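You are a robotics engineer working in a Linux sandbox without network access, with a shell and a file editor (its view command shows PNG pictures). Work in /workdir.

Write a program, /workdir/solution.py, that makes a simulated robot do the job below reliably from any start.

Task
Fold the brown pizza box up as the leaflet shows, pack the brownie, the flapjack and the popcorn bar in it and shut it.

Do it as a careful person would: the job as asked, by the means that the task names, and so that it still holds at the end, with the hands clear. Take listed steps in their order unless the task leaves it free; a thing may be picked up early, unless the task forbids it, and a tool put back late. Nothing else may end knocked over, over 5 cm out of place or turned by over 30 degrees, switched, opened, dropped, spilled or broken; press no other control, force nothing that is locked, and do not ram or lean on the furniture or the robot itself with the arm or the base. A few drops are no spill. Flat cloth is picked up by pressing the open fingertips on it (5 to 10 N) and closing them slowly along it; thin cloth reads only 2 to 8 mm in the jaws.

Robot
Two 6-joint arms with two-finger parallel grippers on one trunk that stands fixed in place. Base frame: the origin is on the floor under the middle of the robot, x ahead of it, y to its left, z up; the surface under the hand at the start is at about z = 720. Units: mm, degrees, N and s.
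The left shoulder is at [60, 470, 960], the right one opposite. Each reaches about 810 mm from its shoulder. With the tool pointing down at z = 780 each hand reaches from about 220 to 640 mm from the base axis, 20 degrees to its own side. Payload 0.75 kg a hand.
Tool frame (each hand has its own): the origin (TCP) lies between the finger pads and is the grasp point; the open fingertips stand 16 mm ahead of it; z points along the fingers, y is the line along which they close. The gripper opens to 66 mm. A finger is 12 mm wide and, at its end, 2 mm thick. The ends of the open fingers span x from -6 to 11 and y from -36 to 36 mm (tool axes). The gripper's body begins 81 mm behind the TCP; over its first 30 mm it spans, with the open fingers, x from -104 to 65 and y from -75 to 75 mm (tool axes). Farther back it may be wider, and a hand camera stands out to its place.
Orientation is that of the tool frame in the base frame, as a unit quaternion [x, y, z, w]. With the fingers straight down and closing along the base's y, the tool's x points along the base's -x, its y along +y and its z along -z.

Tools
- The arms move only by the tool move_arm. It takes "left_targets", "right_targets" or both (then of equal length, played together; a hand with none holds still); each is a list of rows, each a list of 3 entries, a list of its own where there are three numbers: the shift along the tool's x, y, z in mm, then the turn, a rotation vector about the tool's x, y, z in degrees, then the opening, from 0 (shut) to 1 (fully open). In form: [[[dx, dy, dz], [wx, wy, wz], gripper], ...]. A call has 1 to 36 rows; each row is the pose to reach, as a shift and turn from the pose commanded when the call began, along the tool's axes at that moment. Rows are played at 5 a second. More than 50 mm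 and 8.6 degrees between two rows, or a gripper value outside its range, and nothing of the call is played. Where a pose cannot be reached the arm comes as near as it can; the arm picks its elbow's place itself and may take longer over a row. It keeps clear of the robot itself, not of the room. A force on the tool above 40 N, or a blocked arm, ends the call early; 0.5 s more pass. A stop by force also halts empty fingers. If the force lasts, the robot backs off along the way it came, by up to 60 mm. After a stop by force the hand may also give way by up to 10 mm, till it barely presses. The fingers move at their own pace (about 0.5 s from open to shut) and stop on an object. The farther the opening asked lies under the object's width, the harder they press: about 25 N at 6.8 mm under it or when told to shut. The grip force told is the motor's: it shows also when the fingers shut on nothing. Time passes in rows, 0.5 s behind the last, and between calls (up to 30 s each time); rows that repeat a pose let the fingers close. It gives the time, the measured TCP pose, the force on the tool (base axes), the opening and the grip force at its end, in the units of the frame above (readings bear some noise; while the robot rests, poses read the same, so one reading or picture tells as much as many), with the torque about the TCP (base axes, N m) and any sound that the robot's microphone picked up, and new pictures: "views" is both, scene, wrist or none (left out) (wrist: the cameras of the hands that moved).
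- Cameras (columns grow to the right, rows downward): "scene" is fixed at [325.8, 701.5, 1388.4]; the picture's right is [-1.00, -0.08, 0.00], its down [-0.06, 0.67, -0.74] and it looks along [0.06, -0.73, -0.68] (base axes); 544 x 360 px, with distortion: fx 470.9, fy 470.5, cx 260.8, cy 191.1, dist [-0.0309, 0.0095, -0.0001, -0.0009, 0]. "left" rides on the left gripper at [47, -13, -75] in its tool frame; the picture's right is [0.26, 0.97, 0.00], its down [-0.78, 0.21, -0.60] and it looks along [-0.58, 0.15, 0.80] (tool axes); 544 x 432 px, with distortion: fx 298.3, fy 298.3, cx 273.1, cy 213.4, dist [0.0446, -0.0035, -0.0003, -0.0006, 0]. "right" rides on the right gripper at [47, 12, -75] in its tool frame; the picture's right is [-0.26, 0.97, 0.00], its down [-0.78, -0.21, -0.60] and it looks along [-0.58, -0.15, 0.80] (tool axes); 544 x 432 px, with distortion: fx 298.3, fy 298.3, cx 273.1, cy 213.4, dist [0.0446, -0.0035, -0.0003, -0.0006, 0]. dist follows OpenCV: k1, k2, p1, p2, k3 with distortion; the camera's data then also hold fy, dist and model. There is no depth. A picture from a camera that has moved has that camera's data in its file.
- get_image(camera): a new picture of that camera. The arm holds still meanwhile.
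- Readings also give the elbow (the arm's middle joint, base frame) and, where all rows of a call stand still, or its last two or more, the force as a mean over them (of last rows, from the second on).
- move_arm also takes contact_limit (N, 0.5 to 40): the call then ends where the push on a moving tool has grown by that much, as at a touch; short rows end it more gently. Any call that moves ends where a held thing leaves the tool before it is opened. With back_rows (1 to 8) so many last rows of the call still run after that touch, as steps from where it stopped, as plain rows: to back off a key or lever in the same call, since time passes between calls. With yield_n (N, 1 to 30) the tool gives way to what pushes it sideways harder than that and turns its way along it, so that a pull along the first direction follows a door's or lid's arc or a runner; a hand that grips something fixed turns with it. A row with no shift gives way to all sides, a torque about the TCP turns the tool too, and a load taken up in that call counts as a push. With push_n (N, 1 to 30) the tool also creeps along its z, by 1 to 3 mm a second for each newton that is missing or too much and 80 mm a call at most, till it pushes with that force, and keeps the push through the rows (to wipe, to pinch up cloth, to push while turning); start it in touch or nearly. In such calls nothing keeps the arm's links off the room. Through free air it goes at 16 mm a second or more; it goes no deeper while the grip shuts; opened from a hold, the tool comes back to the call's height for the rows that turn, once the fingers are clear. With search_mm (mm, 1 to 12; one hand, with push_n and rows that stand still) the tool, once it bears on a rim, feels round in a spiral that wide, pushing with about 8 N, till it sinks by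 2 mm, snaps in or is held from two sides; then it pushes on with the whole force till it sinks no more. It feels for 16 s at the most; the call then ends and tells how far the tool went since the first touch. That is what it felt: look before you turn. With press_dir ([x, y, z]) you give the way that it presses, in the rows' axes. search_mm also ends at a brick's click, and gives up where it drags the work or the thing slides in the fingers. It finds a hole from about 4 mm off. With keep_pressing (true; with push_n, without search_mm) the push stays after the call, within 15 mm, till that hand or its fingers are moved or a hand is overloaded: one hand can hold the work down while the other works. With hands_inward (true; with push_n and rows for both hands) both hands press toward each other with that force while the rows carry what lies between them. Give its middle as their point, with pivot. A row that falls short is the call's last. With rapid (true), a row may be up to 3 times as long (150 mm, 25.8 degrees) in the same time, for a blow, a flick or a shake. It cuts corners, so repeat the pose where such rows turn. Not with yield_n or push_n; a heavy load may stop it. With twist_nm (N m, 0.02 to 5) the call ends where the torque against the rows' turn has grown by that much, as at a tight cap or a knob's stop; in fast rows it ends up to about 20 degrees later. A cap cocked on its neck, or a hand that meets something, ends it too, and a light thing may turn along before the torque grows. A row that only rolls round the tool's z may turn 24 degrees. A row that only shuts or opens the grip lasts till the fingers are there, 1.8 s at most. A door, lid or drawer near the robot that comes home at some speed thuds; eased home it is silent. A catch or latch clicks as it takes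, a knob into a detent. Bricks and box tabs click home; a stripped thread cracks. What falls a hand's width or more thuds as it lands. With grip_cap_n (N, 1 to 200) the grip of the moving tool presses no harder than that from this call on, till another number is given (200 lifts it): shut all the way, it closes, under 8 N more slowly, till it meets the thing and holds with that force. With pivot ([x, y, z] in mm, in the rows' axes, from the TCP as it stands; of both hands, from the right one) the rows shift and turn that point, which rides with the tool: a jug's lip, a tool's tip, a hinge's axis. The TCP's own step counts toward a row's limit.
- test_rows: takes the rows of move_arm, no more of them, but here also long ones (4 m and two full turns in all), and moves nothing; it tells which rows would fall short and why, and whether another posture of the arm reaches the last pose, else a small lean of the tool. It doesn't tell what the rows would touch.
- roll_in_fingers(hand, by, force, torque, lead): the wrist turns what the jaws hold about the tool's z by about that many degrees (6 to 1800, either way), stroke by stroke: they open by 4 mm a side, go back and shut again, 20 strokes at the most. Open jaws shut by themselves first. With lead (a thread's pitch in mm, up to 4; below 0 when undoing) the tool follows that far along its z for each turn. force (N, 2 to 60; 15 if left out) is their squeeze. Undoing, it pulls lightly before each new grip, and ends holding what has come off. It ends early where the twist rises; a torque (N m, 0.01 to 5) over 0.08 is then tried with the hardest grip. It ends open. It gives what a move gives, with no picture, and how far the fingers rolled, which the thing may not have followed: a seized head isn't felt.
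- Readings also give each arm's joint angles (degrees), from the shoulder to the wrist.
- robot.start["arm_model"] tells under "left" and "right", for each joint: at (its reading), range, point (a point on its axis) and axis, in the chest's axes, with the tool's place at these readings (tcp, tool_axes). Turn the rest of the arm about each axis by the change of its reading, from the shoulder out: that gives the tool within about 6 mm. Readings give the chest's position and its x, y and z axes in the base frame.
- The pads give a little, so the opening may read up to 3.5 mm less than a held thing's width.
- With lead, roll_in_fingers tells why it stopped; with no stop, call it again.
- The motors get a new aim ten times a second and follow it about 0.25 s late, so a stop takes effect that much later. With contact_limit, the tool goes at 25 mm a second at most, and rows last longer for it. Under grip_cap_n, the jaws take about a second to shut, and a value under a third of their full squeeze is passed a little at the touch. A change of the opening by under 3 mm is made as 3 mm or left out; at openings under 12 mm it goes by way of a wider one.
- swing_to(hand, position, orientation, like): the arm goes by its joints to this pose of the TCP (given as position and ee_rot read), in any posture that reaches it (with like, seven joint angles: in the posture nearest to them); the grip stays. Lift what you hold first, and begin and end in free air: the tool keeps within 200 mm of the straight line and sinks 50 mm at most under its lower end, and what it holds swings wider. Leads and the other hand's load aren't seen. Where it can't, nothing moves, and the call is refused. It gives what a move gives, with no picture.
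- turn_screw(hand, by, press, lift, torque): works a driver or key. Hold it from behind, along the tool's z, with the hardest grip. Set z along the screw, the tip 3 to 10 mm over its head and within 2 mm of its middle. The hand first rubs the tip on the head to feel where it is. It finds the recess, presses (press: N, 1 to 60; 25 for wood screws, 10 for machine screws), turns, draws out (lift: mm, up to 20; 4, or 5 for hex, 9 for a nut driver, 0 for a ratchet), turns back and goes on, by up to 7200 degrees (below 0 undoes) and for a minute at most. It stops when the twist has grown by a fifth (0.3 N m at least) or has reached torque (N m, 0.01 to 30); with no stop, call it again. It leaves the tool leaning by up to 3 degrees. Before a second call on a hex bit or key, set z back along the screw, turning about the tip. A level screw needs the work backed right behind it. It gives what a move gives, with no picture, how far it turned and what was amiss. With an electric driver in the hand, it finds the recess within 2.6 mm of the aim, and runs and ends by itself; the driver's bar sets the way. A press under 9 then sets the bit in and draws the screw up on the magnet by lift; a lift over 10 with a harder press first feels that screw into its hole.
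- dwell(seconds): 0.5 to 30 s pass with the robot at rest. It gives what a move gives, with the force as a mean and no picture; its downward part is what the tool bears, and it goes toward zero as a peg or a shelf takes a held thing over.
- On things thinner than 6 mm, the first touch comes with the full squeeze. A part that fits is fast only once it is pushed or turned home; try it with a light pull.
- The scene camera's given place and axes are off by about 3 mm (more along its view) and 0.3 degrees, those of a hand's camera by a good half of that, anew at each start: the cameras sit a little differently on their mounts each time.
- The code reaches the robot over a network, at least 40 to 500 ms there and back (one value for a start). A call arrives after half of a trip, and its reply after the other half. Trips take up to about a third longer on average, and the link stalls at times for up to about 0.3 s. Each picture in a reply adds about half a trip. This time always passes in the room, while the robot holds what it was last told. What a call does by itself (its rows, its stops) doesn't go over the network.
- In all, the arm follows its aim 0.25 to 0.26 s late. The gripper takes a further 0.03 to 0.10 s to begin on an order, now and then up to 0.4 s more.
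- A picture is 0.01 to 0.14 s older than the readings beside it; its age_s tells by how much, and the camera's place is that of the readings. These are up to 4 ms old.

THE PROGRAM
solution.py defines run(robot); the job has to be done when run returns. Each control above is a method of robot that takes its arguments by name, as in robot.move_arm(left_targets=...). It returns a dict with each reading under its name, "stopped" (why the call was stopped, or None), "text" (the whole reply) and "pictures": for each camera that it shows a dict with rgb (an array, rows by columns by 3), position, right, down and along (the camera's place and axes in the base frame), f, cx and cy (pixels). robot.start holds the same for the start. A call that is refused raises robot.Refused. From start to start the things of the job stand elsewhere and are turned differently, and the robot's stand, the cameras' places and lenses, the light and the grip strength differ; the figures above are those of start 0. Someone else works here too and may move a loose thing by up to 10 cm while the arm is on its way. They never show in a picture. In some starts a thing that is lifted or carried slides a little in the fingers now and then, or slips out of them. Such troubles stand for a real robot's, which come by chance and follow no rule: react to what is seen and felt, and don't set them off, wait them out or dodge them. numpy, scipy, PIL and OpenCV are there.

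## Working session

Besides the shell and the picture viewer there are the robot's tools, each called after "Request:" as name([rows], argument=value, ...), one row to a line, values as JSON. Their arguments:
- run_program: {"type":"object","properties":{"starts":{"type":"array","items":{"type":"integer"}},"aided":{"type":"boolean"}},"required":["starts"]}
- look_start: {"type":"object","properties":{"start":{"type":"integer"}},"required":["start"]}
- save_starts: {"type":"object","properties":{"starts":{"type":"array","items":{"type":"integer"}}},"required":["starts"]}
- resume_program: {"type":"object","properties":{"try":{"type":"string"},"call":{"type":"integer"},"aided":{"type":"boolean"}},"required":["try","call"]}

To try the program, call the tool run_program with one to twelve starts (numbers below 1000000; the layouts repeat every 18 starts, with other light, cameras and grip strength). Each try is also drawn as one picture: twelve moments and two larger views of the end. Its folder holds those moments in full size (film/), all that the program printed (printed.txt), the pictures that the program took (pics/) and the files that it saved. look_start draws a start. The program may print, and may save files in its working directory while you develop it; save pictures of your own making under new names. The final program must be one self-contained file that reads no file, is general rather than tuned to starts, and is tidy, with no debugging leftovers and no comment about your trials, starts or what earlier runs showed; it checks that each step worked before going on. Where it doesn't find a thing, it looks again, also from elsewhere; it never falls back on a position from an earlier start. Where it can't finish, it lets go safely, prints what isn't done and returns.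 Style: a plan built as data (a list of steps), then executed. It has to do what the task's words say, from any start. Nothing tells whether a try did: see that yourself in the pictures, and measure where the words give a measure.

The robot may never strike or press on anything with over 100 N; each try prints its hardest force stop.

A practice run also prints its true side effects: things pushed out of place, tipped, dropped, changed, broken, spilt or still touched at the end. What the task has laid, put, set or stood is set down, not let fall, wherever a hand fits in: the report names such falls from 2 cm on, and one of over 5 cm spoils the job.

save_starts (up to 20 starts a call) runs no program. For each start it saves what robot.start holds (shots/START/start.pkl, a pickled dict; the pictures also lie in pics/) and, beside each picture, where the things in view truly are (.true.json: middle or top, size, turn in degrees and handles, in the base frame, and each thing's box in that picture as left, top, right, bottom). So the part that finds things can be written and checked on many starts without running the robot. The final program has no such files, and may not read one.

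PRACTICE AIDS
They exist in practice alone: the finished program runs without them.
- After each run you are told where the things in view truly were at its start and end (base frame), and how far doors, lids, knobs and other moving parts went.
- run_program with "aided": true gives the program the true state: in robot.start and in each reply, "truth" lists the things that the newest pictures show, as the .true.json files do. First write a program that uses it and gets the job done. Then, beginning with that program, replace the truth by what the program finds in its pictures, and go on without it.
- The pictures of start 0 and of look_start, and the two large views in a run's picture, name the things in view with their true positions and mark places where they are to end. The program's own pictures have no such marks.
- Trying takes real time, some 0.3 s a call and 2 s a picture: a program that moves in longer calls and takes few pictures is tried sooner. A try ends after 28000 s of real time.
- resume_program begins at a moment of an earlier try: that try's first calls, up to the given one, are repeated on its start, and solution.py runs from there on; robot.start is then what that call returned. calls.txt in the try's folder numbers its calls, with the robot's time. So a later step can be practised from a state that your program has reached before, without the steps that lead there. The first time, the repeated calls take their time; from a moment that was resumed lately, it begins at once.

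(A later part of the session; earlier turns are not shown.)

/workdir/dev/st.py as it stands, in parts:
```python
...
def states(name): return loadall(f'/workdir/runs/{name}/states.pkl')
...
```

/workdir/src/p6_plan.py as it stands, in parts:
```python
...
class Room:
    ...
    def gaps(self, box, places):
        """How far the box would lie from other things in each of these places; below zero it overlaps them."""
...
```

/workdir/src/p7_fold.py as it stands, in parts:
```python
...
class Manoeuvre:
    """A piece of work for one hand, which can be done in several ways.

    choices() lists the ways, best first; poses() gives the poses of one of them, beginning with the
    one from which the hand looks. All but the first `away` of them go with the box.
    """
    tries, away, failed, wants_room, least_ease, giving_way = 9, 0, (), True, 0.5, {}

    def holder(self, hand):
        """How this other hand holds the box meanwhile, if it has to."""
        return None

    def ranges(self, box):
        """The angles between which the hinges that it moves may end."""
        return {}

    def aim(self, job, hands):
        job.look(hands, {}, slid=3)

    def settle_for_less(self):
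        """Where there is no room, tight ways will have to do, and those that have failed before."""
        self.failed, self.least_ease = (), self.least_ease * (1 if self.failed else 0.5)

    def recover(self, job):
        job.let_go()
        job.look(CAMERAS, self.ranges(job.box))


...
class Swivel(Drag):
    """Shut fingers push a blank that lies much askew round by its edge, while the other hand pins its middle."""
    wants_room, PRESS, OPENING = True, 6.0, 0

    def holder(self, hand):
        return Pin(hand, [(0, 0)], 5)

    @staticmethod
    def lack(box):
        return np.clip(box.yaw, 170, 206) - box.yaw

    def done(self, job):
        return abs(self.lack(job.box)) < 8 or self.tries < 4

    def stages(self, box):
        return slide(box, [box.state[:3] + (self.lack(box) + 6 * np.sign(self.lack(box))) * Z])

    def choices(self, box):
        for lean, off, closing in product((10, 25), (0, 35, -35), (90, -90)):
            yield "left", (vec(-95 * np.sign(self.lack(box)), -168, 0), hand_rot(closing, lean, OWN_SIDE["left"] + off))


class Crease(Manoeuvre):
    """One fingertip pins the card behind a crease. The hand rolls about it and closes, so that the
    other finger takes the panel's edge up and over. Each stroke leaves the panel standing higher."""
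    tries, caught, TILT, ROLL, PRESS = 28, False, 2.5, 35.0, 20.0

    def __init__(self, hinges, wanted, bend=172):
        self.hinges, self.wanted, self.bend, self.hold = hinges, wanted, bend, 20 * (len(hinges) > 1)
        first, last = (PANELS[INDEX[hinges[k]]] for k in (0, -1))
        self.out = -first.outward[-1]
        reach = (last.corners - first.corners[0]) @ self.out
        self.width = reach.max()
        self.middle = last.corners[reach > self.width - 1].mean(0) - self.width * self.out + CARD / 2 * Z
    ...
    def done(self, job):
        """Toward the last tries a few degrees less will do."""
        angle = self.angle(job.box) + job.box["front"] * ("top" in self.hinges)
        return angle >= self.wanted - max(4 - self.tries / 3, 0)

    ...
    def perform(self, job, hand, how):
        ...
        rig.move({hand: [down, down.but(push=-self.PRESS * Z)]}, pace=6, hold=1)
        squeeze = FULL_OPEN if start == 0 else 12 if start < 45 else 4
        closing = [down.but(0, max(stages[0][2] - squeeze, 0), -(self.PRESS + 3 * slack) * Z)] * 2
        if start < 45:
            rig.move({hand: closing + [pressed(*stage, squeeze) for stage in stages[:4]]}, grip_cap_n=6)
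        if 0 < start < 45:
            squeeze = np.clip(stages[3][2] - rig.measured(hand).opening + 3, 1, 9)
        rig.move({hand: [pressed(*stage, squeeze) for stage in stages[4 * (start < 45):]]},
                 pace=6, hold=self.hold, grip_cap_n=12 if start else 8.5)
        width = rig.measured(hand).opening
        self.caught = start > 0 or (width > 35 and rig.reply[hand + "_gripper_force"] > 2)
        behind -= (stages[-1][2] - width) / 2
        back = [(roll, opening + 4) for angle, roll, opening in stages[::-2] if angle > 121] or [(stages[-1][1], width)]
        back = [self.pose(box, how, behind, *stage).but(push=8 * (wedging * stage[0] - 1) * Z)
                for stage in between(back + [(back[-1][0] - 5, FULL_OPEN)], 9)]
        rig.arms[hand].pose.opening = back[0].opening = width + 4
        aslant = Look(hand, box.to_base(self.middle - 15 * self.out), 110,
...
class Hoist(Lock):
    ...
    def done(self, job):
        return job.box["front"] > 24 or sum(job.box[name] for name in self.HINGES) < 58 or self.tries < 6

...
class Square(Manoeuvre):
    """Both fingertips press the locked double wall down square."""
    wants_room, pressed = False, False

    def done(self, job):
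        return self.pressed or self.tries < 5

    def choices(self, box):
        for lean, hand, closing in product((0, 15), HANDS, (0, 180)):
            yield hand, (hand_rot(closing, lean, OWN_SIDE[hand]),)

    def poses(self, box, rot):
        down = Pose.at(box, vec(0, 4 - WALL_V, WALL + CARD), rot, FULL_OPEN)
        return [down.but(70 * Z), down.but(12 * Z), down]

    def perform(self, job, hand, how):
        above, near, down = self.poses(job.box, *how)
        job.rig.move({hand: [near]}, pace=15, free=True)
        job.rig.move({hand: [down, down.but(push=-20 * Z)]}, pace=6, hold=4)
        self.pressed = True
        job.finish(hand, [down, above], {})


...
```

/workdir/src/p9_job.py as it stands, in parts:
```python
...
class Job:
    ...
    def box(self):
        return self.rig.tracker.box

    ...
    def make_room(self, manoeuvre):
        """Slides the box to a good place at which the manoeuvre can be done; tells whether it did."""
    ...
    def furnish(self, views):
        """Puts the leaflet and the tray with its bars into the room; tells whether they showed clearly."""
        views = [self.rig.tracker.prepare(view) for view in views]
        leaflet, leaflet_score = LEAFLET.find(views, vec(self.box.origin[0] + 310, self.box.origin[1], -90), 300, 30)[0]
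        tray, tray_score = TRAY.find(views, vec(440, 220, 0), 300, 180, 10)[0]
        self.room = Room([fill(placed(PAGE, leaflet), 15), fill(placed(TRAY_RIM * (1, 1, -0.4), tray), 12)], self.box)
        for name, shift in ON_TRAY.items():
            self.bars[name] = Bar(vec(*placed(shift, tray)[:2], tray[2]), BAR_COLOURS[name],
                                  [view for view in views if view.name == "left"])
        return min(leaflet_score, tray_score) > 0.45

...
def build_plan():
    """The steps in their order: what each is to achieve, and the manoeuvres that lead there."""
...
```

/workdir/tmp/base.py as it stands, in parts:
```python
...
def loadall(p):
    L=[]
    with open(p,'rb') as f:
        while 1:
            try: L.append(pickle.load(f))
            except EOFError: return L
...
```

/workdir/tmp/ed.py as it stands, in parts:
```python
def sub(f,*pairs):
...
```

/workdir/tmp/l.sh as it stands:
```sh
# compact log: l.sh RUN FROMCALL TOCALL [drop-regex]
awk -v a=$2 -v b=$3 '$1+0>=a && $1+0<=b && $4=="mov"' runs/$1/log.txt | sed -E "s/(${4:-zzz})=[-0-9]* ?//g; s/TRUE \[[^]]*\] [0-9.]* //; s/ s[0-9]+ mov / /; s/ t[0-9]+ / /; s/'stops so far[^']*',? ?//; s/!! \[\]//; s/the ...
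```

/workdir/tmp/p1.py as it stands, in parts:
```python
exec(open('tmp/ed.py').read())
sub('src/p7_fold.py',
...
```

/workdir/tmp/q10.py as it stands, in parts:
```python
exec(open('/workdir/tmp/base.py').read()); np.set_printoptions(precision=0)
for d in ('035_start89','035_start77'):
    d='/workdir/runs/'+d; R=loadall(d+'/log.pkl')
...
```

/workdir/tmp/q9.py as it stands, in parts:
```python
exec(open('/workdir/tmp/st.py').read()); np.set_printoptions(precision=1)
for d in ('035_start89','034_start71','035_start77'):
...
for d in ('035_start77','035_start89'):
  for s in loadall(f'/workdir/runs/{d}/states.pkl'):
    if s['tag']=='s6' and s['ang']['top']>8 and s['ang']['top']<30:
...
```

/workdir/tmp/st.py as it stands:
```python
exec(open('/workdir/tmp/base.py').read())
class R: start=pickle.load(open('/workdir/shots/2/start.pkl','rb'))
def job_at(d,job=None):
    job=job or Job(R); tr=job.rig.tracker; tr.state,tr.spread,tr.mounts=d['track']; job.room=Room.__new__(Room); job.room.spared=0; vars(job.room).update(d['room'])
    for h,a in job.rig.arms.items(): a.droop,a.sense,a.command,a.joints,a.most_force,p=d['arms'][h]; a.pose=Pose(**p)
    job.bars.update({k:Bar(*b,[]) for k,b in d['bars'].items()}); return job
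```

```bash
cd /workdir && sed -i 's/min(leaflet_score, tray_score) > 0.45/min(leaflet_score, tray_score) > 0.5/' src/p9_job.py; for s in 72 73 78 79 80 81 85 86 88; do bash tmp/o.sh 035_start$s | sed 's/\(Carry\|Drag\) \[[^]]*\]/C/g' ; done; grep -h "^leaflet" runs/03[345]*/log.txt | awk '{print $NF}' | sort -n | head -8 | tr '\n' ' '
```

```text
== 035_start72 03:07  #0 C||FS=3|C||FS=16/19|FS=90 FFE=-23 FBE=4/-22 #1 C|||C|||C|||C||NS=8|C||NS=17|NS=91 NFE=-19/-31 NBE=-31 #2 FBE=92 #3 NFE=-30 NBE=89/93 #4 FFE=89/86 #5 NFE=89 #6 C|||top=3||||top=4/11||C||top=15|Lock front=89 top=89/80 inner=89/99 FFE=83/90|Square top=89 inner=89 #7 |FW=7/3|FW=22|FW=25/32|FW=67|FW=92 #8 C||NW=19/24|NW=62|NW=91 #9 flap=29/23|flap=52/62|flap=61/69|flap=74/81 #10 Prise front=88 lid=13/-1 NFE=73/90 FBE=95/92|Lid back=29/33 lid=7/2 #11 Pack [-3 48 ] #12 Pack [-0 5 ] #13 Pack [-7 -39 ] #14 Shut back=89 lid=86/91 flap=81/88|END t1638 cpu110|

== 035_start73 03:10  #0 FS=2|FS=14|FS=84|FS=95 FFE=-40 FBE=-40 #1 C|||NS=11|NS=23|C|Side|NS=91 NFE=4/-29 NBE=-29 #2 FBE=94 #3 NFE=-29 NBE=93 #4 FFE=-44/90|Ear|FFE=-3/96|Ear|Ear|FFE=97 #5 NFE=88 #6 C||top=8|inner=0|top=9|top=14|C|Lock|Lock front=89 top=89/80 inner=89/99|Square top=89 inner=89 #7 FFE=92|FW=10/7|FW=25|FW=57|FW=90 #8 C||NW=8/0|||NW=22/14|NW=31/34|NW=62|NW=91 #9 flap=21|flap=62/66|flap=81/84 #10 Prise back=8/-0|Lid back=29 #11 Pack [-2 49 ] #12 Pack [-5 5 ] #13 Pack NFE=95/90 [-10 -42 ] #14 Shut back=89 lid=89/93 flap=86 FBE=86/93|END t1782 cpu112|

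== 035_start78 03:08  #0 FS=3|C||FS=14|FS=95 FFE=-39 FBE=-39 #1 C|||NS=17|NS=88 NFE=-24 NBE=-4/-24 #2 C|Ear|FBE=92 #3 NBE=93 #4 FFE=85 #5 NFE=87 #6 C|||top=8/5||top=5/10 NFE=83|top=12 NFE=89|Lock front=89 top=89/80 inner=89/99 FFE=82/90|Square top=89 inner=89 #7 |||C|||FW=19/14|C||FW=23/27|FW=34/36|FW=66|FW=92 #8 C||||||C|||||||NW=23|NW=57/60|C||NW=90 #9 flap=28/24|flap=55/60|flap=75/81 #10 Prise lid=15/-2|Lid back=31 lid=7/4 FFE=86/90 #11 Pack [-4 50 ] #12 Pack [1 6 ] #13 Pack [-3 -38 ] #14 Shut back=88 lid=88/92 flap=82/87|END t1698 cpu122|

== 035_start79 02:56 LOST@0/10|LOST@5/0 1 #0 C|Swivel [297 -9 147 ]|Swivel [285 -1 167 ]||FS=18|FS=92 FFE=-3/-38 FBE=2/-38 #1 C FFE=-3/-24|FFE=-3/-24|NS=19|NS=88 NFE=-16 NBE=-13/-16 #2 C FFE=-4/-29|FFE=-4/-29|FBE=93 #3 C FS=97/92|FS=97/92|NBE=93 #4 FFE=87 #5 C|Ear|NFE=84 #6 top=11/6 inner=0/4|Lock front=90 top=89/81 inner=89/98 NFE=89|Square top=90 inner=91 #7 NFE=100/90 FW=22/3|FW=24|FW=54/57|FW=93 #8 C FFE=90|FFE=90||NW=21|NW=61/65|NW=98 #9 C||flap=21|flap=66|flap=74/81 #10 Prise back=12|Lid back=27 #11 LOST@74/3|414 ! the box is no longer where it was|bar 439 30 False [373 6 -31 4 -16 7] [0 0 0 ] 0 02|bar 442 170 False [373 6 -31 4 -16 7] [0 0 0 ] 0 07|bar 444 170 False [373 6 -31 4 -16 7] [0 0 0 ] 0 02|bar 446 170 False [373 6 -31 4 -16 7] [0 0 0 ] 0 09|Pack [5 53 ] #12 Pack [-7 11 ] #13 Pack [-7 -49 ] #14 Shut back=88 lid=88/93 flap=87|END t1375 cpu109|

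== 035_start80 03:03  #0 C|Swivel [311 -110 155 ]|Swivel [301 -104 170 ]|FS=16/19|FS=94 FFE=-37 FBE=-34 #1 C||NS=19|NS=90 NFE=-14/-23 NBE=-4/-23 #2 NFE=-21 FBE=94 #3 NBE=94 #4 C|Ear|FFE=24/89|FFE=92 #5 NFE=90 #6 C||top=4/8|top=9/13|top=15/18|C|Lock|Lock front=90 top=89/80 inner=89/99|Square top=89 inner=89 #7 ||FW=11/8|304 ! row 19 (right hand): at 40 N|FW=30/36|FW=69|339 ! a move was cut short ()|FW=97 #8 C||NW=19/25|NW=57|NW=83|NW=95 #9 flap=32/24|flap=28/35|flap=68/74|flap=80/82 #10 Prise back=13/-0|Lid back=29 #11 Pack [-1 52 ] #12 Pack [2 5 ] #13 Pack [-13 -194 ]|bar 539 30 False [406 5 192 3 -131 ] [0 0 0 ] 0 05|Pack [27 -236 ]|Pack [-8 -43 ] #14 Shut back=88 lid=88/92 flap=81/88|END t1621 cpu99|

== 035_start81 03:08  #0 FS=6|FS=18|FS=94 FFE=4/-39 FBE=-37 #1 |C|||C||NS=18|NS=83|NS=93 NFE=-18/-36 NBE=-36 #2 FBE=1/93|FFE=-40 FBE=97 #3 NFE=-36 NBE=89 #4 FFE=87 #5 NFE=91 #6 top=-0/4||C||||||C||top=6/9 FFE=82|top=9/12|inner=0/3|C|Lock|Lock front=90 top=89/82 inner=89/97 FFE=83/90|Square top=89 inner=89 #7 |||413 ! row 2 (right hand): at 46 N|FW=37/42|FW=69|FW=94 #8 C||NW=10/4|478 ! row 2 (right hand): at 42 N|NW=67|NW=90 #9 flap=29/22|flap=51/61|flap=62/70|flap=81/83 #10 Prise back=15/-0|Lid back=30 #11 Pack [2 54 ] #12 Pack [-3 6 ] #13 Pack [-108 -234 ]|Pack [6 -45 ] #14 Shut back=89 lid=86/91 flap=86|END t1737 cpu112|

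== 035_start85 02:54  #0 C||FS=15|FS=88 FFE=-22/-13 FBE=-2/-13 #1 C FFE=-14|FFE=-14|NS=6|NS=20|C|Side|NS=86 NFE=-12 NBE=-12 #2 C|Ear|FBE=92 #3 C|Ear|NBE=90 #4 C|Ear|FFE=87 #5 C|Ear|NFE=88 #6 C||top=6/9|top=14/17|C|Lock|Lock front=86/90 top=92/80 inner=91/100 NFE=82/90 FFE=91|Square top=92/83 inner=91/96 #7 FW=21/11|FW=26/29|FW=36/39|FW=68|FW=93 #8 C||NW=20/23|NW=61|NW=93 #9 flap=23|flap=52/61|flap=60/68|flap=77/83 #10 Prise back=12/-0|Lid back=29 #11 Pack [2 51 ] #12 Pack [-4 10 ] #13 Pack [-10 -41 ] #14 Shut back=87 lid=89/92 flap=87 FFE=101/90|END t1309 cpu108|

== 035_start86 03:06  #0 FS=11|FS=21|FS=84|FS=96 FFE=3/-41 FBE=2/-41 #1 C||||C||||NS=21/18|154 ! row 4 (right hand): at 40 N|NS=86 NFE=-11 NBE=-3/-12 #2 FBE=93 #3 NBE=91 #4 FFE=89 #5 NFE=90 #6 top=4|C||top=6/9|top=12/15 FFE=79|C|Lock|Lock front=89 top=89/80 inner=89/99 FFE=81/90|Square top=89 inner=89 #7 C||FW=14/9|FW=26|FW=31/36|FW=69|FW=94 #8 C||NW=10/0|NW=27/24|413 ! row 20 (right hand): at 40 N|NW=63|NW=91 #9 C||flap=23|flap=57/61 NW=84/92|flap=83/86 #10 Prise back=11/-0 FFE=95/90|Lid back=32 #11 Pack [2 51 ] #12 Pack [-2 2 ] #13 Pack [-153 -287 ]|Pack [-5 -43 ] #14 Shut back=89 lid=89/94 NBE=80/91|END t1668 cpu104|

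== 035_start88 03:02  #0 FS=5|C||FS=16|FS=86 FBE=-4 #1 ||NS=20/18|NS=89 NFE=-20/-23 NBE=-24 #2 C|Ear|FBE=93 #3 NBE=92 #4 FFE=90 FBE=83/86 #5 NFE=86 #6 C||top=6||||||Lock front=89 top=90/80 inner=89/99 NFE=89 FS=90|Square top=90 inner=89 #7 C||||FW=13|FW=25|FW=52/55|FW=59|FW=88|FW=95 #8 NW=10/0||NW=23|NW=61|NW=92 #9 flap=18/24|front=96/89 flap=42|flap=70|flap=79 #10 Prise back=12|Lid back=28 FBE=88 #11 Pack [4 52 ] #12 Pack [1 2 ] #13 bar 568 30 False [657 128 8 -118 5] [0 0 0 ] 0 05|bar 575 30 False [623 5 143 6 -119 7] [0 0 0 ] 0 00|Nudge|bar 579 30 False [621 9 145 4 -120 4] [0 0 0 ] 0 55|Pack [1 -36 ] #14 Shut back=88 lid=87/92 flap=86|END t1497 cpu103|
0.62 0.68 0.69 0.87 0.89 0.94 0.94 0.95 
```

```bash
cd /workdir && sed -n '/^class Prise/,$p' src/p7_fold.py
```

```text
class Prise(Manoeuvre):
    """The fingers take a standing wing lightly and bend the lid up, so that a finger can get under it."""
    ARC = [(7, 5), (14, 10), (24, 10), (34, 10), (44, 10)]

    def holder(self, hand):
        return Pin(hand, [(u, v) for v, u in product((-20, -35), (0, 35, -35))])

    def done(self, job):
        return job.box.on_panel("lid", 0, FLAP_V)[2] >= 24

    def ranges(self, box):
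        return {"back": (0, 34), "lid": (-2, 25)}

    def choices(self, box):
        for pitch, tilt, wing, flip in product((0, -12), (4, 14, -6), ("near wing", "far wing"), (0, 180)):
            yield "right", (wing, pitch, tilt, flip)

    def poses(self, box, wing, pitch, tilt, flip):
        sign = np.sign(PANELS[INDEX[wing]].corners[0, 0])
        way = [Pose.at(box, box.folded({"back": back, "lid": lid, wing: 99}).on_panel(wing, sign * (WING_U + 24), 265),
                       turn(X, pitch + (back + lid) / 2) @ turn(Y, -sign * tilt) @ hand_rot(flip), 0)
               for back, lid in [(box["back"], box["lid"])] + self.ARC]
        return [way[0].but(65 * Z, opening=FULL_OPEN), way[0].but(opening=30)] + way

    def perform(self, job, hand, how):
        _, around, *way = self.poses(job.box, *how)
        job.rig.move({hand: [around]}, pace=15, free=True)
        job.rig.move({hand: way[:1]}, hold=8, grip_cap_n=8)
        job.rig.move({hand: way}, pace=9, hold=15, carrying=True)
        job.rig.move({hand: way[:-5:-1]}, pace=12)
        loose = way[-4].but(opening=30)
        job.finish(hand, [loose] * 2 + [loose.but(-40 * loose.rot[:, 2]), loose.but(-80 * loose.rot[:, 2], FULL_OPEN)],
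                   self.ranges(job.box))


class Lid(Prise):
    """The outer finger of the open hand takes the lid's far edge up, until the back wall stands."""
    ARC = [(14, 10), (84, 12)]

    def done(self, job):
        return job.box["back"] + job.box["lid"] >= 26

    def ranges(self, box):
        return {"back": (0, 87), "lid": (-2, 30)}

    def choices(self, box):
        for tilt, pitch, u, flip in product((10, 20), (0, 15), (0, 25), (90, -90)):
            yield "right", (u, turn(X, -tilt) @ hand_rot(flip, pitch))

    def poses(self, box, u, rot):
        start = vec(box["back"], box["lid"])
        depth = min(box.on_panel("lid", u, FLAP_V)[2] - 5, 22)
        finger, poses = FULL_OPEN / 2 * rot[:, 1] * np.sign(rot[1, 1]), []
        for back, lid in between([start, *np.maximum(self.ARC, start + 14)], 4):
            slope = back + lid
            overlap = np.interp(slope, (45, 70), (3, 0))
            edge = box.folded({"back": back, "lid": lid}).on_panel("lid", u, FLAP_V + CARD / 2 - overlap, -CARD / 2)
            tip = edge - depth * turn(X, max(slope, 75))[:, 1]
            push = turn(X, slope) @ (0, -overlap, 1)
            poses.append(Pose.at(box, tip - finger, rot, FULL_OPEN, push))
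        before = poses[0].but(14 * box.axes[:, 1], push=(0, 0, 0))
        return [before.but(55 * Z), before] + poses

    def perform(self, job, hand, how):
        _, before, *way = self.poses(job.box, *how)
        job.rig.move({hand: [before]}, pace=15, free=True)
        job.rig.move({hand: way}, pace=9, hold=5)
        back = [pose.but(push=(0, 0, 0)) for pose in way[:-min(len(way), 13):-2]]
        job.finish(hand, back + [back[-1].but(50 * Z)], self.ranges(job.box),
                   Look.along("left", job.box.to_base((0, -30, 0)), 190, job.box.yaw + 90))


class Tuck(Manoeuvre):
    """Both fingertips keep the box from sliding forward, and are then at hand to push the flap in."""
    ready = pushing = None

    def choices(self, box):
        for lean, closing in product((45, 35, 55), (0, 180)):
            yield "left", (hand_rot(closing, lean, OWN_SIDE["left"]),)

    def poses(self, box, rot):
        return [Pose.at(box, vec(0, v - WALL_V, z), rot, FULL_OPEN)
                for v, z in ((-10, 140), (-18, 30), (-6, 30), (-18, 66), (12, 66))]

    def perform(self, job, hand, how):
        _, near, touching, self.ready, self.pushing = self.poses(job.box, *how)
        job.rig.move({hand: [near]}, pace=15, free=True)
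        job.rig.move({hand: [touching]}, pace=6)
        job.release = {hand: [self.ready, raised(hand, self.ready, 150)]}


class Shut(Manoeuvre):
    """Shut fingers take the lid over and work their way to its middle. They wait while the flap, which
    would land on the front wall, is tucked in, and then press the lid home until its creases have set."""
    ARC, giving_way = [(86, 14), (90, 60), (90, 74)], {"back": 90, "lid": 90}

    def __init__(self):
        self.tuck = Tuck()

    def holder(self, hand):
        return self.tuck

    def done(self, job):
        return job.box["back"] + job.box["lid"] >= 163

    def ranges(self, box):
        return {"back": (20, 91), "lid": (-2, 95)}

    def choices(self, box):
        for lean, off, closing in product((30, 38, 24), (0, 25, -25), (90, -90, 0, 180)):
            yield "right", (hand_rot(OWN_SIDE["right"] + off + closing, lean, OWN_SIDE["right"] + off),)

    @staticmethod
    def pose(box, rot, back, lid):
        """A lid that is bent already is pushed near its crease, so that the back wall rises first."""
        edge = box.folded({"back": back, "lid": lid}).on_panel("lid", 0, FLAP_V, -CARD / 2 - 1)
        slope = max(back + lid, 88)
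        depth = np.interp(slope, (88, 125), (25, 85)) + np.interp(back, (72, 88), (65, 0)) * (lid > 35)
        return Pose.at(box, edge - depth * turn(X, slope)[:, 1], rot, 0)

    def poses(self, box, rot):
        start = vec(box["back"], box["lid"])
        arc = np.maximum(self.ARC, np.minimum(start + 8, self.ARC[-1]))
        poses = [self.pose(box, rot, *angles) for angles in between([start, *arc], 4)]
        before = poses[0].but(-22 * box.axes @ turn(X, max(start.sum(), 90))[:, 2])
        return [before.but(55 * Z, FULL_OPEN), before] + poses + [self.pose(box, rot, 90, 90)]

    def perform(self, job, hand, how):
        above, before, *arc, home = self.poses(job.box, *how)
        job.rig.move({hand: [above.but(opening=0)] * 3 + [before]}, pace=15, free=True)
        for part in (arc[:-12], arc[-12:-5], arc[-5:-2], arc[-2:]):
            job.rig.move({hand: part}, pace=9, free=True)
        if self.tuck_in(job, hand, how):
            for rows in (50, 20):
                job.rig.move({hand: [home.but(push=-12 * Z)]}, pace=2, hold=rows)
                job.rig.move({hand: [home, home.but(14 * Z)]}, pace=3)
        last = job.rig.arms[hand].pose
        job.finish(hand, [raised(hand, last, 200), raised(hand, last.but(opening=FULL_OPEN), 230)], self.ranges(job.box))

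    def tuck_in(self, job, hand, how):
        """Lowers the lid while the other hand pushes the flap; tells whether that has passed the wall."""
        rig, tuck = job.rig, self.tuck
        rig.move({"left": [tuck.ready]}, pace=12, free=True)
        for farther, lids in ((0, (77, 79, 81)), (4, [81]), (8, [81])):
            rig.move({"left": [tuck.pushing.but(farther * job.box.axes[:, 1])]}, pace=5)
            for lid in lids:
                rig.move({hand: [self.pose(job.box, *how, 90, lid)]}, pace=3, free=True)
            passed = rig.measured(hand).pos[2] < rig.arms[hand].pose.pos[2] + 3.5
            if passed:
                break
        rig.move({"left": [tuck.ready]}, pace=12)
        return passed


class Pack(Manoeuvre):
    """The left hand takes a bar gently by its long sides and sets it down across the box."""
    tries, away = 12, 2
    GRIP, OPEN, TIP_HEIGHT, LIFT = 4.0, 56.0, 10.0, 68.0
    SLANTS, PITCHES = (0, 10, -10, 16, -16, 21, -21), (0, 15, -15, 25, -25, 36, -36)

    def __init__(self, name, v):
        self.name, self.v, self.bar, self.grasp, self.foot = name, v, None, None, None

    def done(self, job):
        """The bar is to lie in its place; the more tries that takes, the farther off it may be."""
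        self.bar = job.bars[self.name]
        return bool(np.all(abs(job.box.to_box(self.bar.top)[:, :2] - (0, self.v)) < (76, 43 - self.tries)))

    def aim(self, job, hands):
        job.find_bar(self.name)

    def choices(self, box):
        for slant, roll, pitch, take, put in product(self.SLANTS, (0, 10, 18), self.PITCHES, (0, 180), (0, 180)):
            if roll == 0 or self.v > 0:
                yield "left", (hand_rot(90, pitch), turn(X, slant) @ turn(Z, take), turn(X, roll) @ turn(Z, put))

    @classmethod
    def taking(cls, bar, rot):
        """The hand above the bar, and with its jaws around it."""
        around = Pose.at(bar, max(cls.TIP_HEIGHT, 4 + cls.OPEN / 2 * abs(rot[2, 1])) * Z, rot, cls.OPEN)
        return [around.but(80 * Z, opening=FULL_OPEN), around]

    def poses(self, box, rot, take, put):
        foot = vec(0, self.v, CARD + BAR[1] / 2 * abs(put[2, 1]))
        down = Pose.at(box, foot + self.TIP_HEIGHT * put[:, 2], put @ rot, 0)
        return [*self.taking(self.bar, take @ rot), down.but(self.LIFT * Z), down]

    def perform(self, job, hand, how):
        rig = job.rig
        above, around, over, _ = self.poses(job.box, *how)
        rig.move({hand: [around.but(23 * Z)]}, pace=15, hold=2, free=True)
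        there = self.tries < 8 or self.bar.still_there(rig.tracker.prepare(*rig.views(hand)))
        if not (there and self.gets_around(rig, around)):
            rig.move({hand: [above]}, pace=15, free=True)
            return
        self.grasp = Pose.at(self.bar, self.TIP_HEIGHT * Z, how[1] @ how[0], 0)
        self.foot = (self.bar.top - BAR * Z - self.grasp.pos) @ self.grasp.rot
        rig.move({hand: [self.grasp]}, hold=8, grip_cap_n=self.GRIP)
        self.carry(rig, over)
        held = over.pos + block((-75, 75), (-24, 24), (-8, 36)) @ over.rot.T
        if not rig.tracker.locate(rig.views(*HANDS, screens=[held]), {}, 3) and self.tries > 7:
            raise Trouble("the box is no longer where it was")
        self.set_down(rig, self.poses(job.box, *how)[-1])
        job.look([hand, "scene"], {})
        job.find_bar(self.name, sure=0.4)

    def gets_around(self, rig, around):
        """Sinks in short steps; stops where a finger is felt to land on something."""
        free = rig.reply["left_wrist_force"][2]
        for height in range(15, -1, -3):
            rig.move({"left": [around.but(height * Z)]}, pace=8, hold=2)
            if rig.reply["left_wrist_force"][2] > free + 7 - self.tries / 3:
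                return False
        return True

    def holds(self, rig):
        """Whether the jaws have the bar, which is taken to have come as far as the hand."""
        now = rig.measured("left")
        self.bar.put(vec(*(now.pos + now.rot @ TIP)[:2], bearing(now.rot[:, 0])))
        return 15 < now.opening < self.OPEN - 6

    def carry(self, rig, goal):
        arm = rig.arms["left"]
        up = arm.pose.but(Z * max(goal.pos[2] - arm.pose.pos[2], 0))
        high = [raised("left", pose, self.LIFT - (self.foot @ pose.rot[2]).min()) for pose in arm.swing(up, goal)]
        for way in ([arm.pose.but(10 * Z)], [up] + high):
            rig.move({"left": way}, pace=18, free=len(way) > 1, carrying=True)
            if not self.holds(rig):
                raise Trouble(f"the jaws do not hold the {self.name}")

    def set_down(self, rig, down):
        rig.move({"left": [down.but(20 * Z)]}, pace=12, free=True, carrying=True)
        rig.move({"left": [down, down.but(push=-1.5 * Z)]}, pace=6)
        self.holds(rig)
        self.grasp, loose = None, down.but(opening=max(rig.measured("left").opening, BAR[1]) + 6)
        out = loose.but(-50 * loose.rot[:, 2])
        rig.move({"left": [loose] * 5 + [out, raised("left", out, 125).but(opening=FULL_OPEN)]}, pace=12, free=True)

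    def recover(self, job):
        """A bar that is still in the jaws goes back to where it lay."""
        if self.grasp and self.holds(job.rig):
            with suppress(Trouble):
                self.carry(job.rig, self.grasp.but(self.LIFT * Z))
                self.set_down(job.rig, self.grasp)
        self.grasp = None
        super().recover(job)
        job.find_bar(self.name)


class Nudge(Manoeuvre):
    """Both fingertips push a bar that the hand cannot take sideways, to where it can."""
    tries, away, wants_room, least_ease = 4, 3, False, 0.05

    def __init__(self, name):
        self.name, self.bar, self.shifts = name, None, []

    def ease(self, job, shift):
        bar, obstacles, best = copy(self.bar), job.obstacles(job.box, self), 0
        bar.put(bar.place + shift * bar.axes[:, 1])
        for slant, pitch, closing in product(Pack.SLANTS, Pack.PITCHES, (90, -90)):
            if best < 1:
                poses = Pack.taking(bar, turn(X, slant) @ hand_rot(closing, pitch))
                best = max(best, job.room.ease(job.rig.arms["left"], poses, *obstacles, least=best))
        return best

    def done(self, job):
        self.bar = job.bars[self.name]
        if self.ease(job, 0) > 0.6:
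            return True
        self.shifts = [1.4 * shift for shift in (12, -12, 25, -25, 45, -45, 70, -70) if self.ease(job, shift) > 0.6]
        return False

    def aim(self, job, hands):
        job.find_bar(self.name)

    def choices(self, box):
        return (("left", how) for how in product(self.shifts, (0, 20, 35, 42, 46, 50, 55), (0, 180)))

    def poses(self, box, shift, lean, closing):
        sign = np.sign(shift)
        before, after = (Pose.at(self.bar, vec(0, way - sign * (BAR[1] / 2 + 5 + 0.2 * angle), 16),
                                 hand_rot(closing, angle, sign * 90), FULL_OPEN)
                         for way, angle in ((-3 * sign, lean), (shift, 0.7 * lean)))
        return [before.but(60 * Z), before, after]

    def perform(self, job, hand, how):
        _, before, after = self.poses(job.box, *how)
        job.rig.move({hand: [before]}, pace=12, free=True)
        job.rig.move({hand: [after, after.toward(before, 0.15)]}, pace=6)
        self.bar.put(self.bar.place + how[0] * self.bar.axes[:, 1])
        job.rig.move({hand: [raised(hand, job.rig.arms[hand].pose, 110)]}, pace=15, free=True)
        job.find_bar(self.name)
```

```bash
cd /workdir && grep -A18 "STEP 8" runs/035_start78/out.txt | tr '\n' '|'; echo; a=$(grep -A1 "STEP 8" runs/035_start78/out.txt | tail -1 | cut -d' ' -f1); bash tmp/l.sh 035_start78 $a $((a+140)) | grep "z\[" | cut -c1-100 | head -36
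```

```text
STEP 8 t962|394 Carry [367. -45. 182.] |394 Crease |401 Crease |412 Crease |423 Crease |435 Crease |447 Carry [374. -50. 181.] |447 Crease |454 Crease |465 Crease |476 Crease |487 Crease |499 Crease |510 Crease NW=23|521 Crease NW=57/60|532 Carry [386. -50. 182.] |532 Crease |539 Crease NW=90|
405 z[2.4 -0.5] r9: e[-2.4 -0.5 -0.4] F[-1 -1 8] g65.7/0.1 
406 z[2.2 0.9] r7: e[-2.7 1.4 -0.9] F[8 4 9] g59.1/4.5 
416 z[2.1 -0.3] r9: e[2.1 1.9 -0.5] F[6 4 19] g65.7/0.0 
417 z[2 1.5] r7: e[-1.4 0.8 -0.7] F[10 4 16] g58.5/3.6 
428 z[-0.7 2.2] r9: e[0.7 -0.1 -0.5] F[-2 0 21] g65.7/0.0 
429 z[1.3 2.1] r7: e[1.5 0.2 -0.8] F[10 3 16] g59.1/7.2 
440 z[2.3 -0.2] r9: e[1 -0.7 -0.4] F[4 6 21] g65.7/0.1 
441 z[2.3 1.3] r7: e[-0.6 -1.5 -0.7] F[11 6 16] g60.9/6.8 
458 z[-0.8 1.9] r9: e[0.7 1.2 -0.8] F[1 0 18] g65.7/0.1 
459 z[1.2 1.9] r7: e[-0.5 0.6 -0.9] F[10 4 17] g59.1/4.7 
469 z[2.1 -0.8] r9: e[-0 -0.2 -0.7] F[-0 -1 18] g66.0/0.4 
470 z[2.1 1 ] r7: e[-1.6 -0.9 -0.9] F[10 4 14] g60.0/5.4 
480 z[2.2 -0.4] r9: e[-0.8 -1.4 -0.5] F[3 4 10] g66.0/0.0 
481 z[2.2 1.2] r7: e[-2.7 -0.8 -0.8] F[7 2 7] g57.6/3.8 
492 z[-0.8 1.9] r9: e[1.5 0.7 -0.8] F[4 3 27] g65.7/0.3 
493 z[1.3 2 ] r7: e[-1.3 -0.6 -0.8] F[10 4 14] g59.1/8.0 
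503 z[-0.5 2.4] r9: e[0.2 -1.1 -0.4] F[2 2 22] g65.7/0.0 
504 z[1.2 2.1] r7: e[-0.3 -1.6 -0.9] F[11 3 16] g59.7/12.6 
514 z[2.4 -0.4] r9: e[0.3 0.5 -0.4] F[1 2 19] g66.0/0.3 
515 z[2.2 1.4] r7: e[0.3 0.4 -0.7] F[11 5 18] g60.6/6.9 
525 z[2.1 -0.4] r9: e[1.7 1.4 -0.6] F[5 4 19] g65.4/0.1 
526 z[2.1 2.1] r6: e[2.6 1.5 -0.4] F[8 4 18] g54.6/5.6 
```

```bash
cd /workdir && bash tmp/l.sh 035_start78 400 520 | grep -A1 "z\[.* r7" | grep -v "z\[\|--" | cut -c1-100; cat > tmp/cs.py <<'E'
import glob,re
for d in sorted(glob.glob('runs/03[345]_*')):
    try: t=open(d+'/out.txt').read()
    except: continue
    n={int(m[1]):len(re.findall(r'^\d+ (Crease|!)',m[2],re.M)) for m in re.finditer(r'STEP (\d+)(.*?)(?=STEP|\Z)',t,re.S)}
    print(d[5:8],d[-2:],[n.get(k,0) for k in (0,1,6,7,8,9)],end=' | ')
E
python3 tmp/cs.py | tr -d ','
```

```text
407 r19: e[-13 1.6 -5.9] F[6 2 4] g0.0/25.7 
418 r19: e[-11.1 1.6 -7.2] F[6 2 3] g9.3/0.1 
430 r19: e[-9.3 3 -7.9] F[7 3 3] g6.3/0.0 
442 r19: e[-13.1 0.7 -8.1] F[7 3 3] g7.5/0.1 
460 r19: e[-11.5 1 -7.2] F[4 2 3] g0.0/7.0 
471 r19: e[-11.9 -0.6 -8 ] F[2 0 3] g3.0/0.1 
482 r19: e[-13.4 -0.3 -6.2] F[6 1 4] g0.0/8.4 
494 r19: e[-12.2 -0.9 -7.5] F[8 1 3] g7.8/0.0 
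505 r19: e[-12 -0.2 -9.4] F[1 -0 1] g0.0/0.1 
516 r19: e[-4.9 -0.5 0.2] F[14 7 20] g52.8/7.5 
033 36 [3 2 5 6 3 3] | 033 37 [2 2 7 13 6 4] | 033 38 [2 6 1 6 4 4] | 033 40 [2 2 3 4 4 3] | 033 41 [2 4 5 7 4 3] | 033 42 [2 7 2 7 5 4] | 033 44 [1 3 4 6 6 4] | 033 45 [2 1 5 10 10 3] | 033 48 [3 4 2 5 3 3] | 033 49 [3 5 3 5 13 6] | 033 50 [2 4 4 5 5 3] | 033 52 [3 1 2 7 3 3] | 034 55 [2 4 11 10 7 3] | 034 56 [2 2 2 6 4 4] | 034 57 [1 8 3 5 8 4] | 034 58 [2 3 4 7 5 4] | 034 59 [4 2 4 9 4 3] | 034 60 [2 3 3 9 5 5] | 034 61 [18 0 0 0 0 0] | 034 64 [1 1 4 5 5 3] | 034 65 [1 4 2 5 8 3] | 034 69 [3 3 11 7 3 5] | 034 70 [3 1 11 7 3 4] | 034 71 [2 3 2 11 10 4] | 035 72 [4 10 10 6 4 4] | 035 73 [2 4 5 5 8 3] | 035 77 [4 2 4 0 0 0] | 035 78 [3 3 6 11 15 3] | 035 79 [2 2 1 4 5 4] | 035 80 [1 2 4 8 5 4] | 035 81 [2 5 11 7 5 4] | 035 85 [2 3 3 5 4 4] | 035 86 [2 8 4 6 6 4] | 035 88 [3 3 7 9 5 4] | 035 89 [4 7 8 0 0 0] | 
```

```bash
cd /workdir; cat > tmp/cs2.py <<'E'
import glob,re,numpy as np
rows=[]
for d in sorted(glob.glob('runs/03[345]_*')):
    L=[l for l in open(d+'/log.txt') if l[0].isdigit() and ' mov ' in l]
    for a,b,c in zip(L,L[1:],L[2:]):
        m=re.search(r' s(\d+) mov z\[(.*?)\] [rl]7: e\[(.*?)\] F\[(.*?)\] T(\S+) g([\d.]+)/([\d.]+)',b); n=re.search(r'([rl])(\d+): e\[(.*?)\] F\[(.*?)\] T\S+ g([\d.]+)/([\d.]+)',c)
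        if m and n and re.search(r'z\[.*[rl]9:',a) and int(m[1]) in(0,1,6,7,8,9) and int(n[2])>12:
            f=lambda s:list(map(float,s.split())); rows.append([int(m[1]),float(m[6]),float(m[7]),f(m[4])[2],float(n[5]),float(n[6]),*f(n[3]),int(n[2]),n[1]=='l'])
R=np.array(rows); np.set_printoptions(precision=1,suppress=True,linewidth=200)
for s in (0,1,6,7,8,9):
    r=R[(R[:,0]==s)&(R[:,1]>56.5)]; ok=(r[:,4]>35)&(r[:,5]>2)
    print(s,len(R[R[:,0]==s]),len(r),'ok',ok.sum(),np.median(r[ok,1:],0),'\n        bad',np.median(r[~ok,1:],0) if (~ok).any() else '')
E
python3 tmp/cs2.py
```

```text
0 69 47 ok 20 [57.8  5.3 14.  51.   5.8  2.9  1.4 -0.7 16.   0. ] 
        bad [ 58.    6.   14.   11.8   0.1  16.3  -0.1 -11.6  16.    0. ]
1 79 78 ok 33 [59.9  6.  19.  55.4  6.7 -5.2 -2.5 -0.3 16.   0. ] 
        bad [ 60.2   5.7  19.   13.7   0.1 -13.    3.4 -10.5  16.    0. ]
6 125 122 ok 76 [60.8  6.2 15.  49.8  7.   1.4  4.4 -1.7 34.   0. ] 
        bad [ 61.6   5.8  15.    0.   12.3   2.8  11.6 -11.7  34.    1. ]
7 154 108 ok 30 [58.3  6.5 12.  49.   6.2  3.   1.4 -0.9 19.   0. ] 
        bad [ 58.8   6.   12.    0.9   0.1  16.1   0.8 -13.1  19.    0. ]
8 83 77 ok 30 [61.5  6.2 15.5 54.5  7.2 -5.3 -2.8  0.3 19.   0. ] 
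        bad [ 60.2   5.7  13.    8.4   0.1 -11.9   0.7  -7.4  19.    0. ]
9 33 33 ok 32 [59.3  6.2 16.  52.8  7.2 -2.1 -0.3  0.1 19.   0. ] 
        bad [ 58.2   5.7  18.    0.    9.8   2.8 -16.4 -10.7  19.    0. ]
```

```bash
cd /workdir && sed -n '1,3p;20,23p' runs/035_start78/calls.txt | cut -c1-300; ls runs/035_start78/pics | head -5; ls runs/035_start78/pics | wc -l; df -h . | tail -1; cat dev/aided.py | head -20; head -30 src/p1_kin.py
```

```text
1 1.6 s swing_to
2 3.1 s swing_to
3 3.2 s get_image
20 40.0 s move_arm
21 40.1 s get_image
22 48.7 s move_arm
23 48.8 s get_image
000_left.json
000_left.png
000_right.json
000_right.png
000_scene.json
502
/dev/vda        252G  9.7G   72G  12% /

# ---- development logging (the truth is only written down)
def DUMP(f,**d):
    with open(f,'ab') as f: pickle.dump(d,f)
def OUT(*a):
    LOG('==',*a)
    with open('out.txt','a') as f: print(*a,file=f)
REC=[]; T0=time.time(); LIMIT=75*60; WATCHES={}; BY={}
_View=View.__init__
def view_init(s,name,reply):
    if name in reply.get('pictures',{}): _View(s,name,reply); s.n=reply['pictures'][name].get('n',0); s.base=REC[0].last_full
View.__init__=view_init
_locate=Tracker.locate
def locate_logged(tr,views,ranges,slid,guesses=()):
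    rec=REC[0]; pri=tr.state.copy(),tr.spread.copy(); t=time.process_time(); ok=_locate(tr,views,ranges,slid,guesses); f,n=tr.support(views).sum(1)
    LOG('     ',rec.looks,EST(tr),f'sup {f/(n+1e-9):.2f}/{n:.0f} {time.process_time()-t:.1f}s')
    if not ok: OUT(f'LOST@{rec.looks}/{slid}')
    DUMP('looks.pkl',views=[(v.name,v.n,v.base) for v in views],ranges=ranges,slid=slid,prior=pri,post=(tr.state.copy(),tr.spread.copy()),ang=dict(rec.ang),box=rec.box,mounts=tr.mounts,tag=Rec.tag,ok=ok,bars={n:b.place for n,b in rec.rig.bars.items()}); rec.looks+=1
    return ok
Tracker.locate=locate_logged
"""Folds the pizza box, packs the three bars and shuts the lid.

Lengths are in mm, forces in N; angles are in degrees, joint angles in radians.
"""
import re
from collections import namedtuple
from contextlib import suppress
from copy import copy
from functools import partial
from itertools import compress, islice, product

import cv2
import numpy as np
from scipy.linalg import block_diag
from scipy.spatial import ConvexHull, cKDTree
from scipy.spatial.transform import Rotation

TABLE_Z = 720.0
HANDS = ("left", "right")
CAMERAS = (*HANDS, "scene")


# ---------------------------------------------------------------- geometry

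def vec(*values):
    return np.array(values, float)


def unit(v):
    return v / np.maximum(np.linalg.norm(v, axis=-1, keepdims=True), 1e-9)
```

```bash
cd /workdir && cat > tmp/e3.py <<'E'
exec(open('tmp/ed.py').read())
sub('src/p7_fold.py',
('PRESS = 28, False,','PRESS = 40, False,'),
('grip_cap_n=12 if start else 8.5)','grip_cap_n=12 if start else 8.5 if len(self.failed) % 3 else 11)'),
('least_ease, giving_way = 9, 0,','least_ease, giving_way = 14, 0,'),
('''    wants_room, PRESS, OPENING = True, 6.0, 0''','''    tries, wants_room, PRESS, OPENING = 6, True, 6.0, 0'''),
('''< 8 or self.tries < 4''','''< 8 or self.tries == 0'''),
('''    wants_room, pressed = False, False''','''    tries, wants_room, pressed = 5, False, False'''),
('''self.pressed or self.tries < 5''','''self.pressed or self.tries == 0'''),
('''< 58 or self.tries < 6''','''< 58 or self.tries == 0'''))
E
python3 tmp/e3.py; grep -n "tries" src/*.py | cut -c1-150; cat > tmp/q11.py <<'E'
exec(open('/workdir/tmp/st.py').read()); np.set_printoptions(precision=0)
def one(d):
    job=None; out=open(f'/workdir/runs/{d}/out.txt').read().split('\n'); S=loadall(f'/workdir/runs/{d}/states.pkl'); o=[d]
    for a,b in zip(S,S[1:]):
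        if a['call']==b['call'] and a['tag'] in 's0 s1 s2 s3 s4 s5 s6 s7'.split():
            nxt=[s for s in S if s['call']>a['call']][:1]
            if not nxt or abs(nxt[0]['track'][0][:3]-a['track'][0][:3]).max()<15 or a['room']['spared']!=b['room']['spared'] if 'spared' in a['room'] else False: continue
            job=job_at(a,job); ms=build_plan()[int(a['tag'][1:])][1]; m=next(m for m in ms if not m.done(job)); got=[]; job.attempt=got.append; t=time.process_time(); sp=job.room.spared
            for k in range(5):
                if job.make_room(m): break
                m.settle_for_less()
            o.append(f"{a['tag']} {type(m).__name__} {job.box.state[:3]} gap{job.room.gaps(job.box,[job.box.state[:3]])[0]:.0f} k{k} sp{sp}>{job.room.spared} {got and got[0].stops} was{nxt[0]['track'][0][:3] if nxt else ''} {time.process_time()-t:.0f}s".replace('array','').replace('.','').replace(',',''))
    return '\n'.join(o)
import multiprocessing as mp
for r in mp.Pool(2).imap(one,('035_start89','035_start77')): print(re.sub(' +',' ',r))
E
OMP_NUM_THREADS=1 python3 tmp/q11.py
```

```text
src/p7_fold.py:41:    tries, away, failed, wants_room, least_ease, giving_way = 14, 0, (), True, 0.5, {}
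src/p7_fold.py:189:    tries, wants_room, PRESS, OPENING = 6, True, 6.0, 0
src/p7_fold.py:199:        return abs(self.lack(job.box)) < 8 or self.tries == 0
src/p7_fold.py:212:    tries, caught, TILT, ROLL, PRESS = 40, False, 2.5, 35.0, 20.0
src/p7_fold.py:230:        """Toward the last tries a few degrees less will do."""
src/p7_fold.py:232:        return angle >= self.wanted - max(4 - self.tries / 3, 0)
src/p7_fold.py:415:    tries, latched, tucked, HINGES = 18, False, False, ("front", "top", "inner")
src/p7_fold.py:513:        return job.box["front"] > 24 or sum(job.box[name] for name in self.HINGES) < 58 or self.tries == 0
src/p7_fold.py:534:    tries, wants_room, pressed = 5, False, False
src/p7_fold.py:537:        return self.pressed or self.tries == 0
src/p7_fold.py:711:    tries, away = 12, 2
src/p7_fold.py:719:        """The bar is to lie in its place; the more tries that takes, the farther off it may be."""
src/p7_fold.py:721:        return bool(np.all(abs(job.box.to_box(self.bar.top)[:, :2] - (0, self.v)) < (76, 43 - self.tries)))
src/p7_fold.py:746:        there = self.tries < 8 or self.bar.still_there(rig.tracker.prepare(*rig.views(hand)))
src/p7_fold.py:755:        if not rig.tracker.locate(rig.views(*HANDS, screens=[held]), {}, 3) and self.tries > 7:
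src/p7_fold.py:766:            if rig.reply["left_wrist_force"][2] > free + 7 - self.tries / 3:
src/p7_fold.py:806:    tries, away, wants_room, least_ease = 4, 3, False, 0.05
src/p9_job.py:263:            if manoeuvre.tries == 0:
src/p9_job.py:265:            manoeuvre.tries -= 1
035_start89
s0 Side [ 405 -239 191] gap23 k0 sp0>0 [([ 370 -224 191]) ([ 335 -210 191])] was[ 352 -214 195] 1s
s1 Crease [ 347 -221 193] gap29 k0 sp0>0 [([ 365 -226 184]) ([ 383 -230 176])] was[ 389 -228 176] 1s
s1 Crease [ 372 -220 178] gap15 k0 sp0>0 [([ 378 -225 177]) ([ 383 -230 176])] was[ 387 -228 175] 1s
s1 Crease [ 375 -225 177] gap21 k0 sp0>0 [([ 379 -227 176]) ([ 383 -230 176])] was[ 390 -229 176] 1s
s1 Side [ 392 -224 176] gap20 k0 sp0>0 [([ 329 -247 191]) ([ 335 -170 206])] was[ 339 -169 206] 2s
s3 Ear [ 342 -171 208] gap27 k0 sp0>0 [([ 357 -225 192]) ([ 371 -230 176])] was[ 377 -234 176] 2s
s4 Ear [ 372 -233 177] gap29 k0 sp0>0 [([ 360 -226 191]) ([ 347 -170 206])] was[ 351 -177 207] 1s
s5 Ear [ 347 -178 207] gap30 k0 sp5>5 [([ 371 -219 189]) ([ 395 -210 170])] was[ 394 -216 171] 2s
s6 Crease [ 405 -205 169] gap3 k0 sp5>5 [([ 335 -228 188]) ([ 335 -150 206])] was[ 336 -154 207] 1s
s6 Lock [ 339 -161 207] gap43 k1 sp10>15 [([ 337 -135 207]) ([ 335 -110 206])] was[ 347 -113 213] 3s
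s6 Hoist [ 356 -120 213] gap6 k0 sp10>10 [([ 345 -105 213]) ([335 -90 212])] was[333 -96 213] 1s
035_start77
s0 Crease [ 294 -182 200] gap-2 k0 sp0>0 [([ 284 -156 200]) ([ 274 -130 200])] was[ 279 -133 200] 0s
s1 Crease [ 269 -134 201] gap23 k0 sp0>0 [([ 326 -152 186]) ([ 382 -170 170])] was[ 386 -169 170] 1s
s2 Ear [ 394 -167 170] gap20 k0 sp0>0 [([ 352 -169 179]) ([ 310 -170 188])] was[ 313 -169 188] 2s
s3 Ear [ 312 -168 188] gap30 k0 sp0>0 [([ 341 -169 182]) ([ 370 -170 176])] was[ 373 -168 176] 2s
s4 Ear [ 369 -171 176] gap30 k0 sp0>0 [([ 358 -161 179]) ([ 346 -150 182])] was[ 349 -152 183] 2s
s5 Ear [ 347 -150 183] gap20 k0 sp0>0 [([ 365 -160 176]) ([ 382 -170 170])] was[ 381 -170 171] 2s
s6 Crease [ 391 -152 169] gap15 k0 sp0>0 [([ 369 -161 173]) ([ 346 -170 176])] was[ 349 -169 175] 1s
s6 Lock [ 347 -186 177] gap47 k0 sp0>0 [([ 310 -173 186]) ([ 274 -110 194])] was[ 274 -111 195] 6s
```

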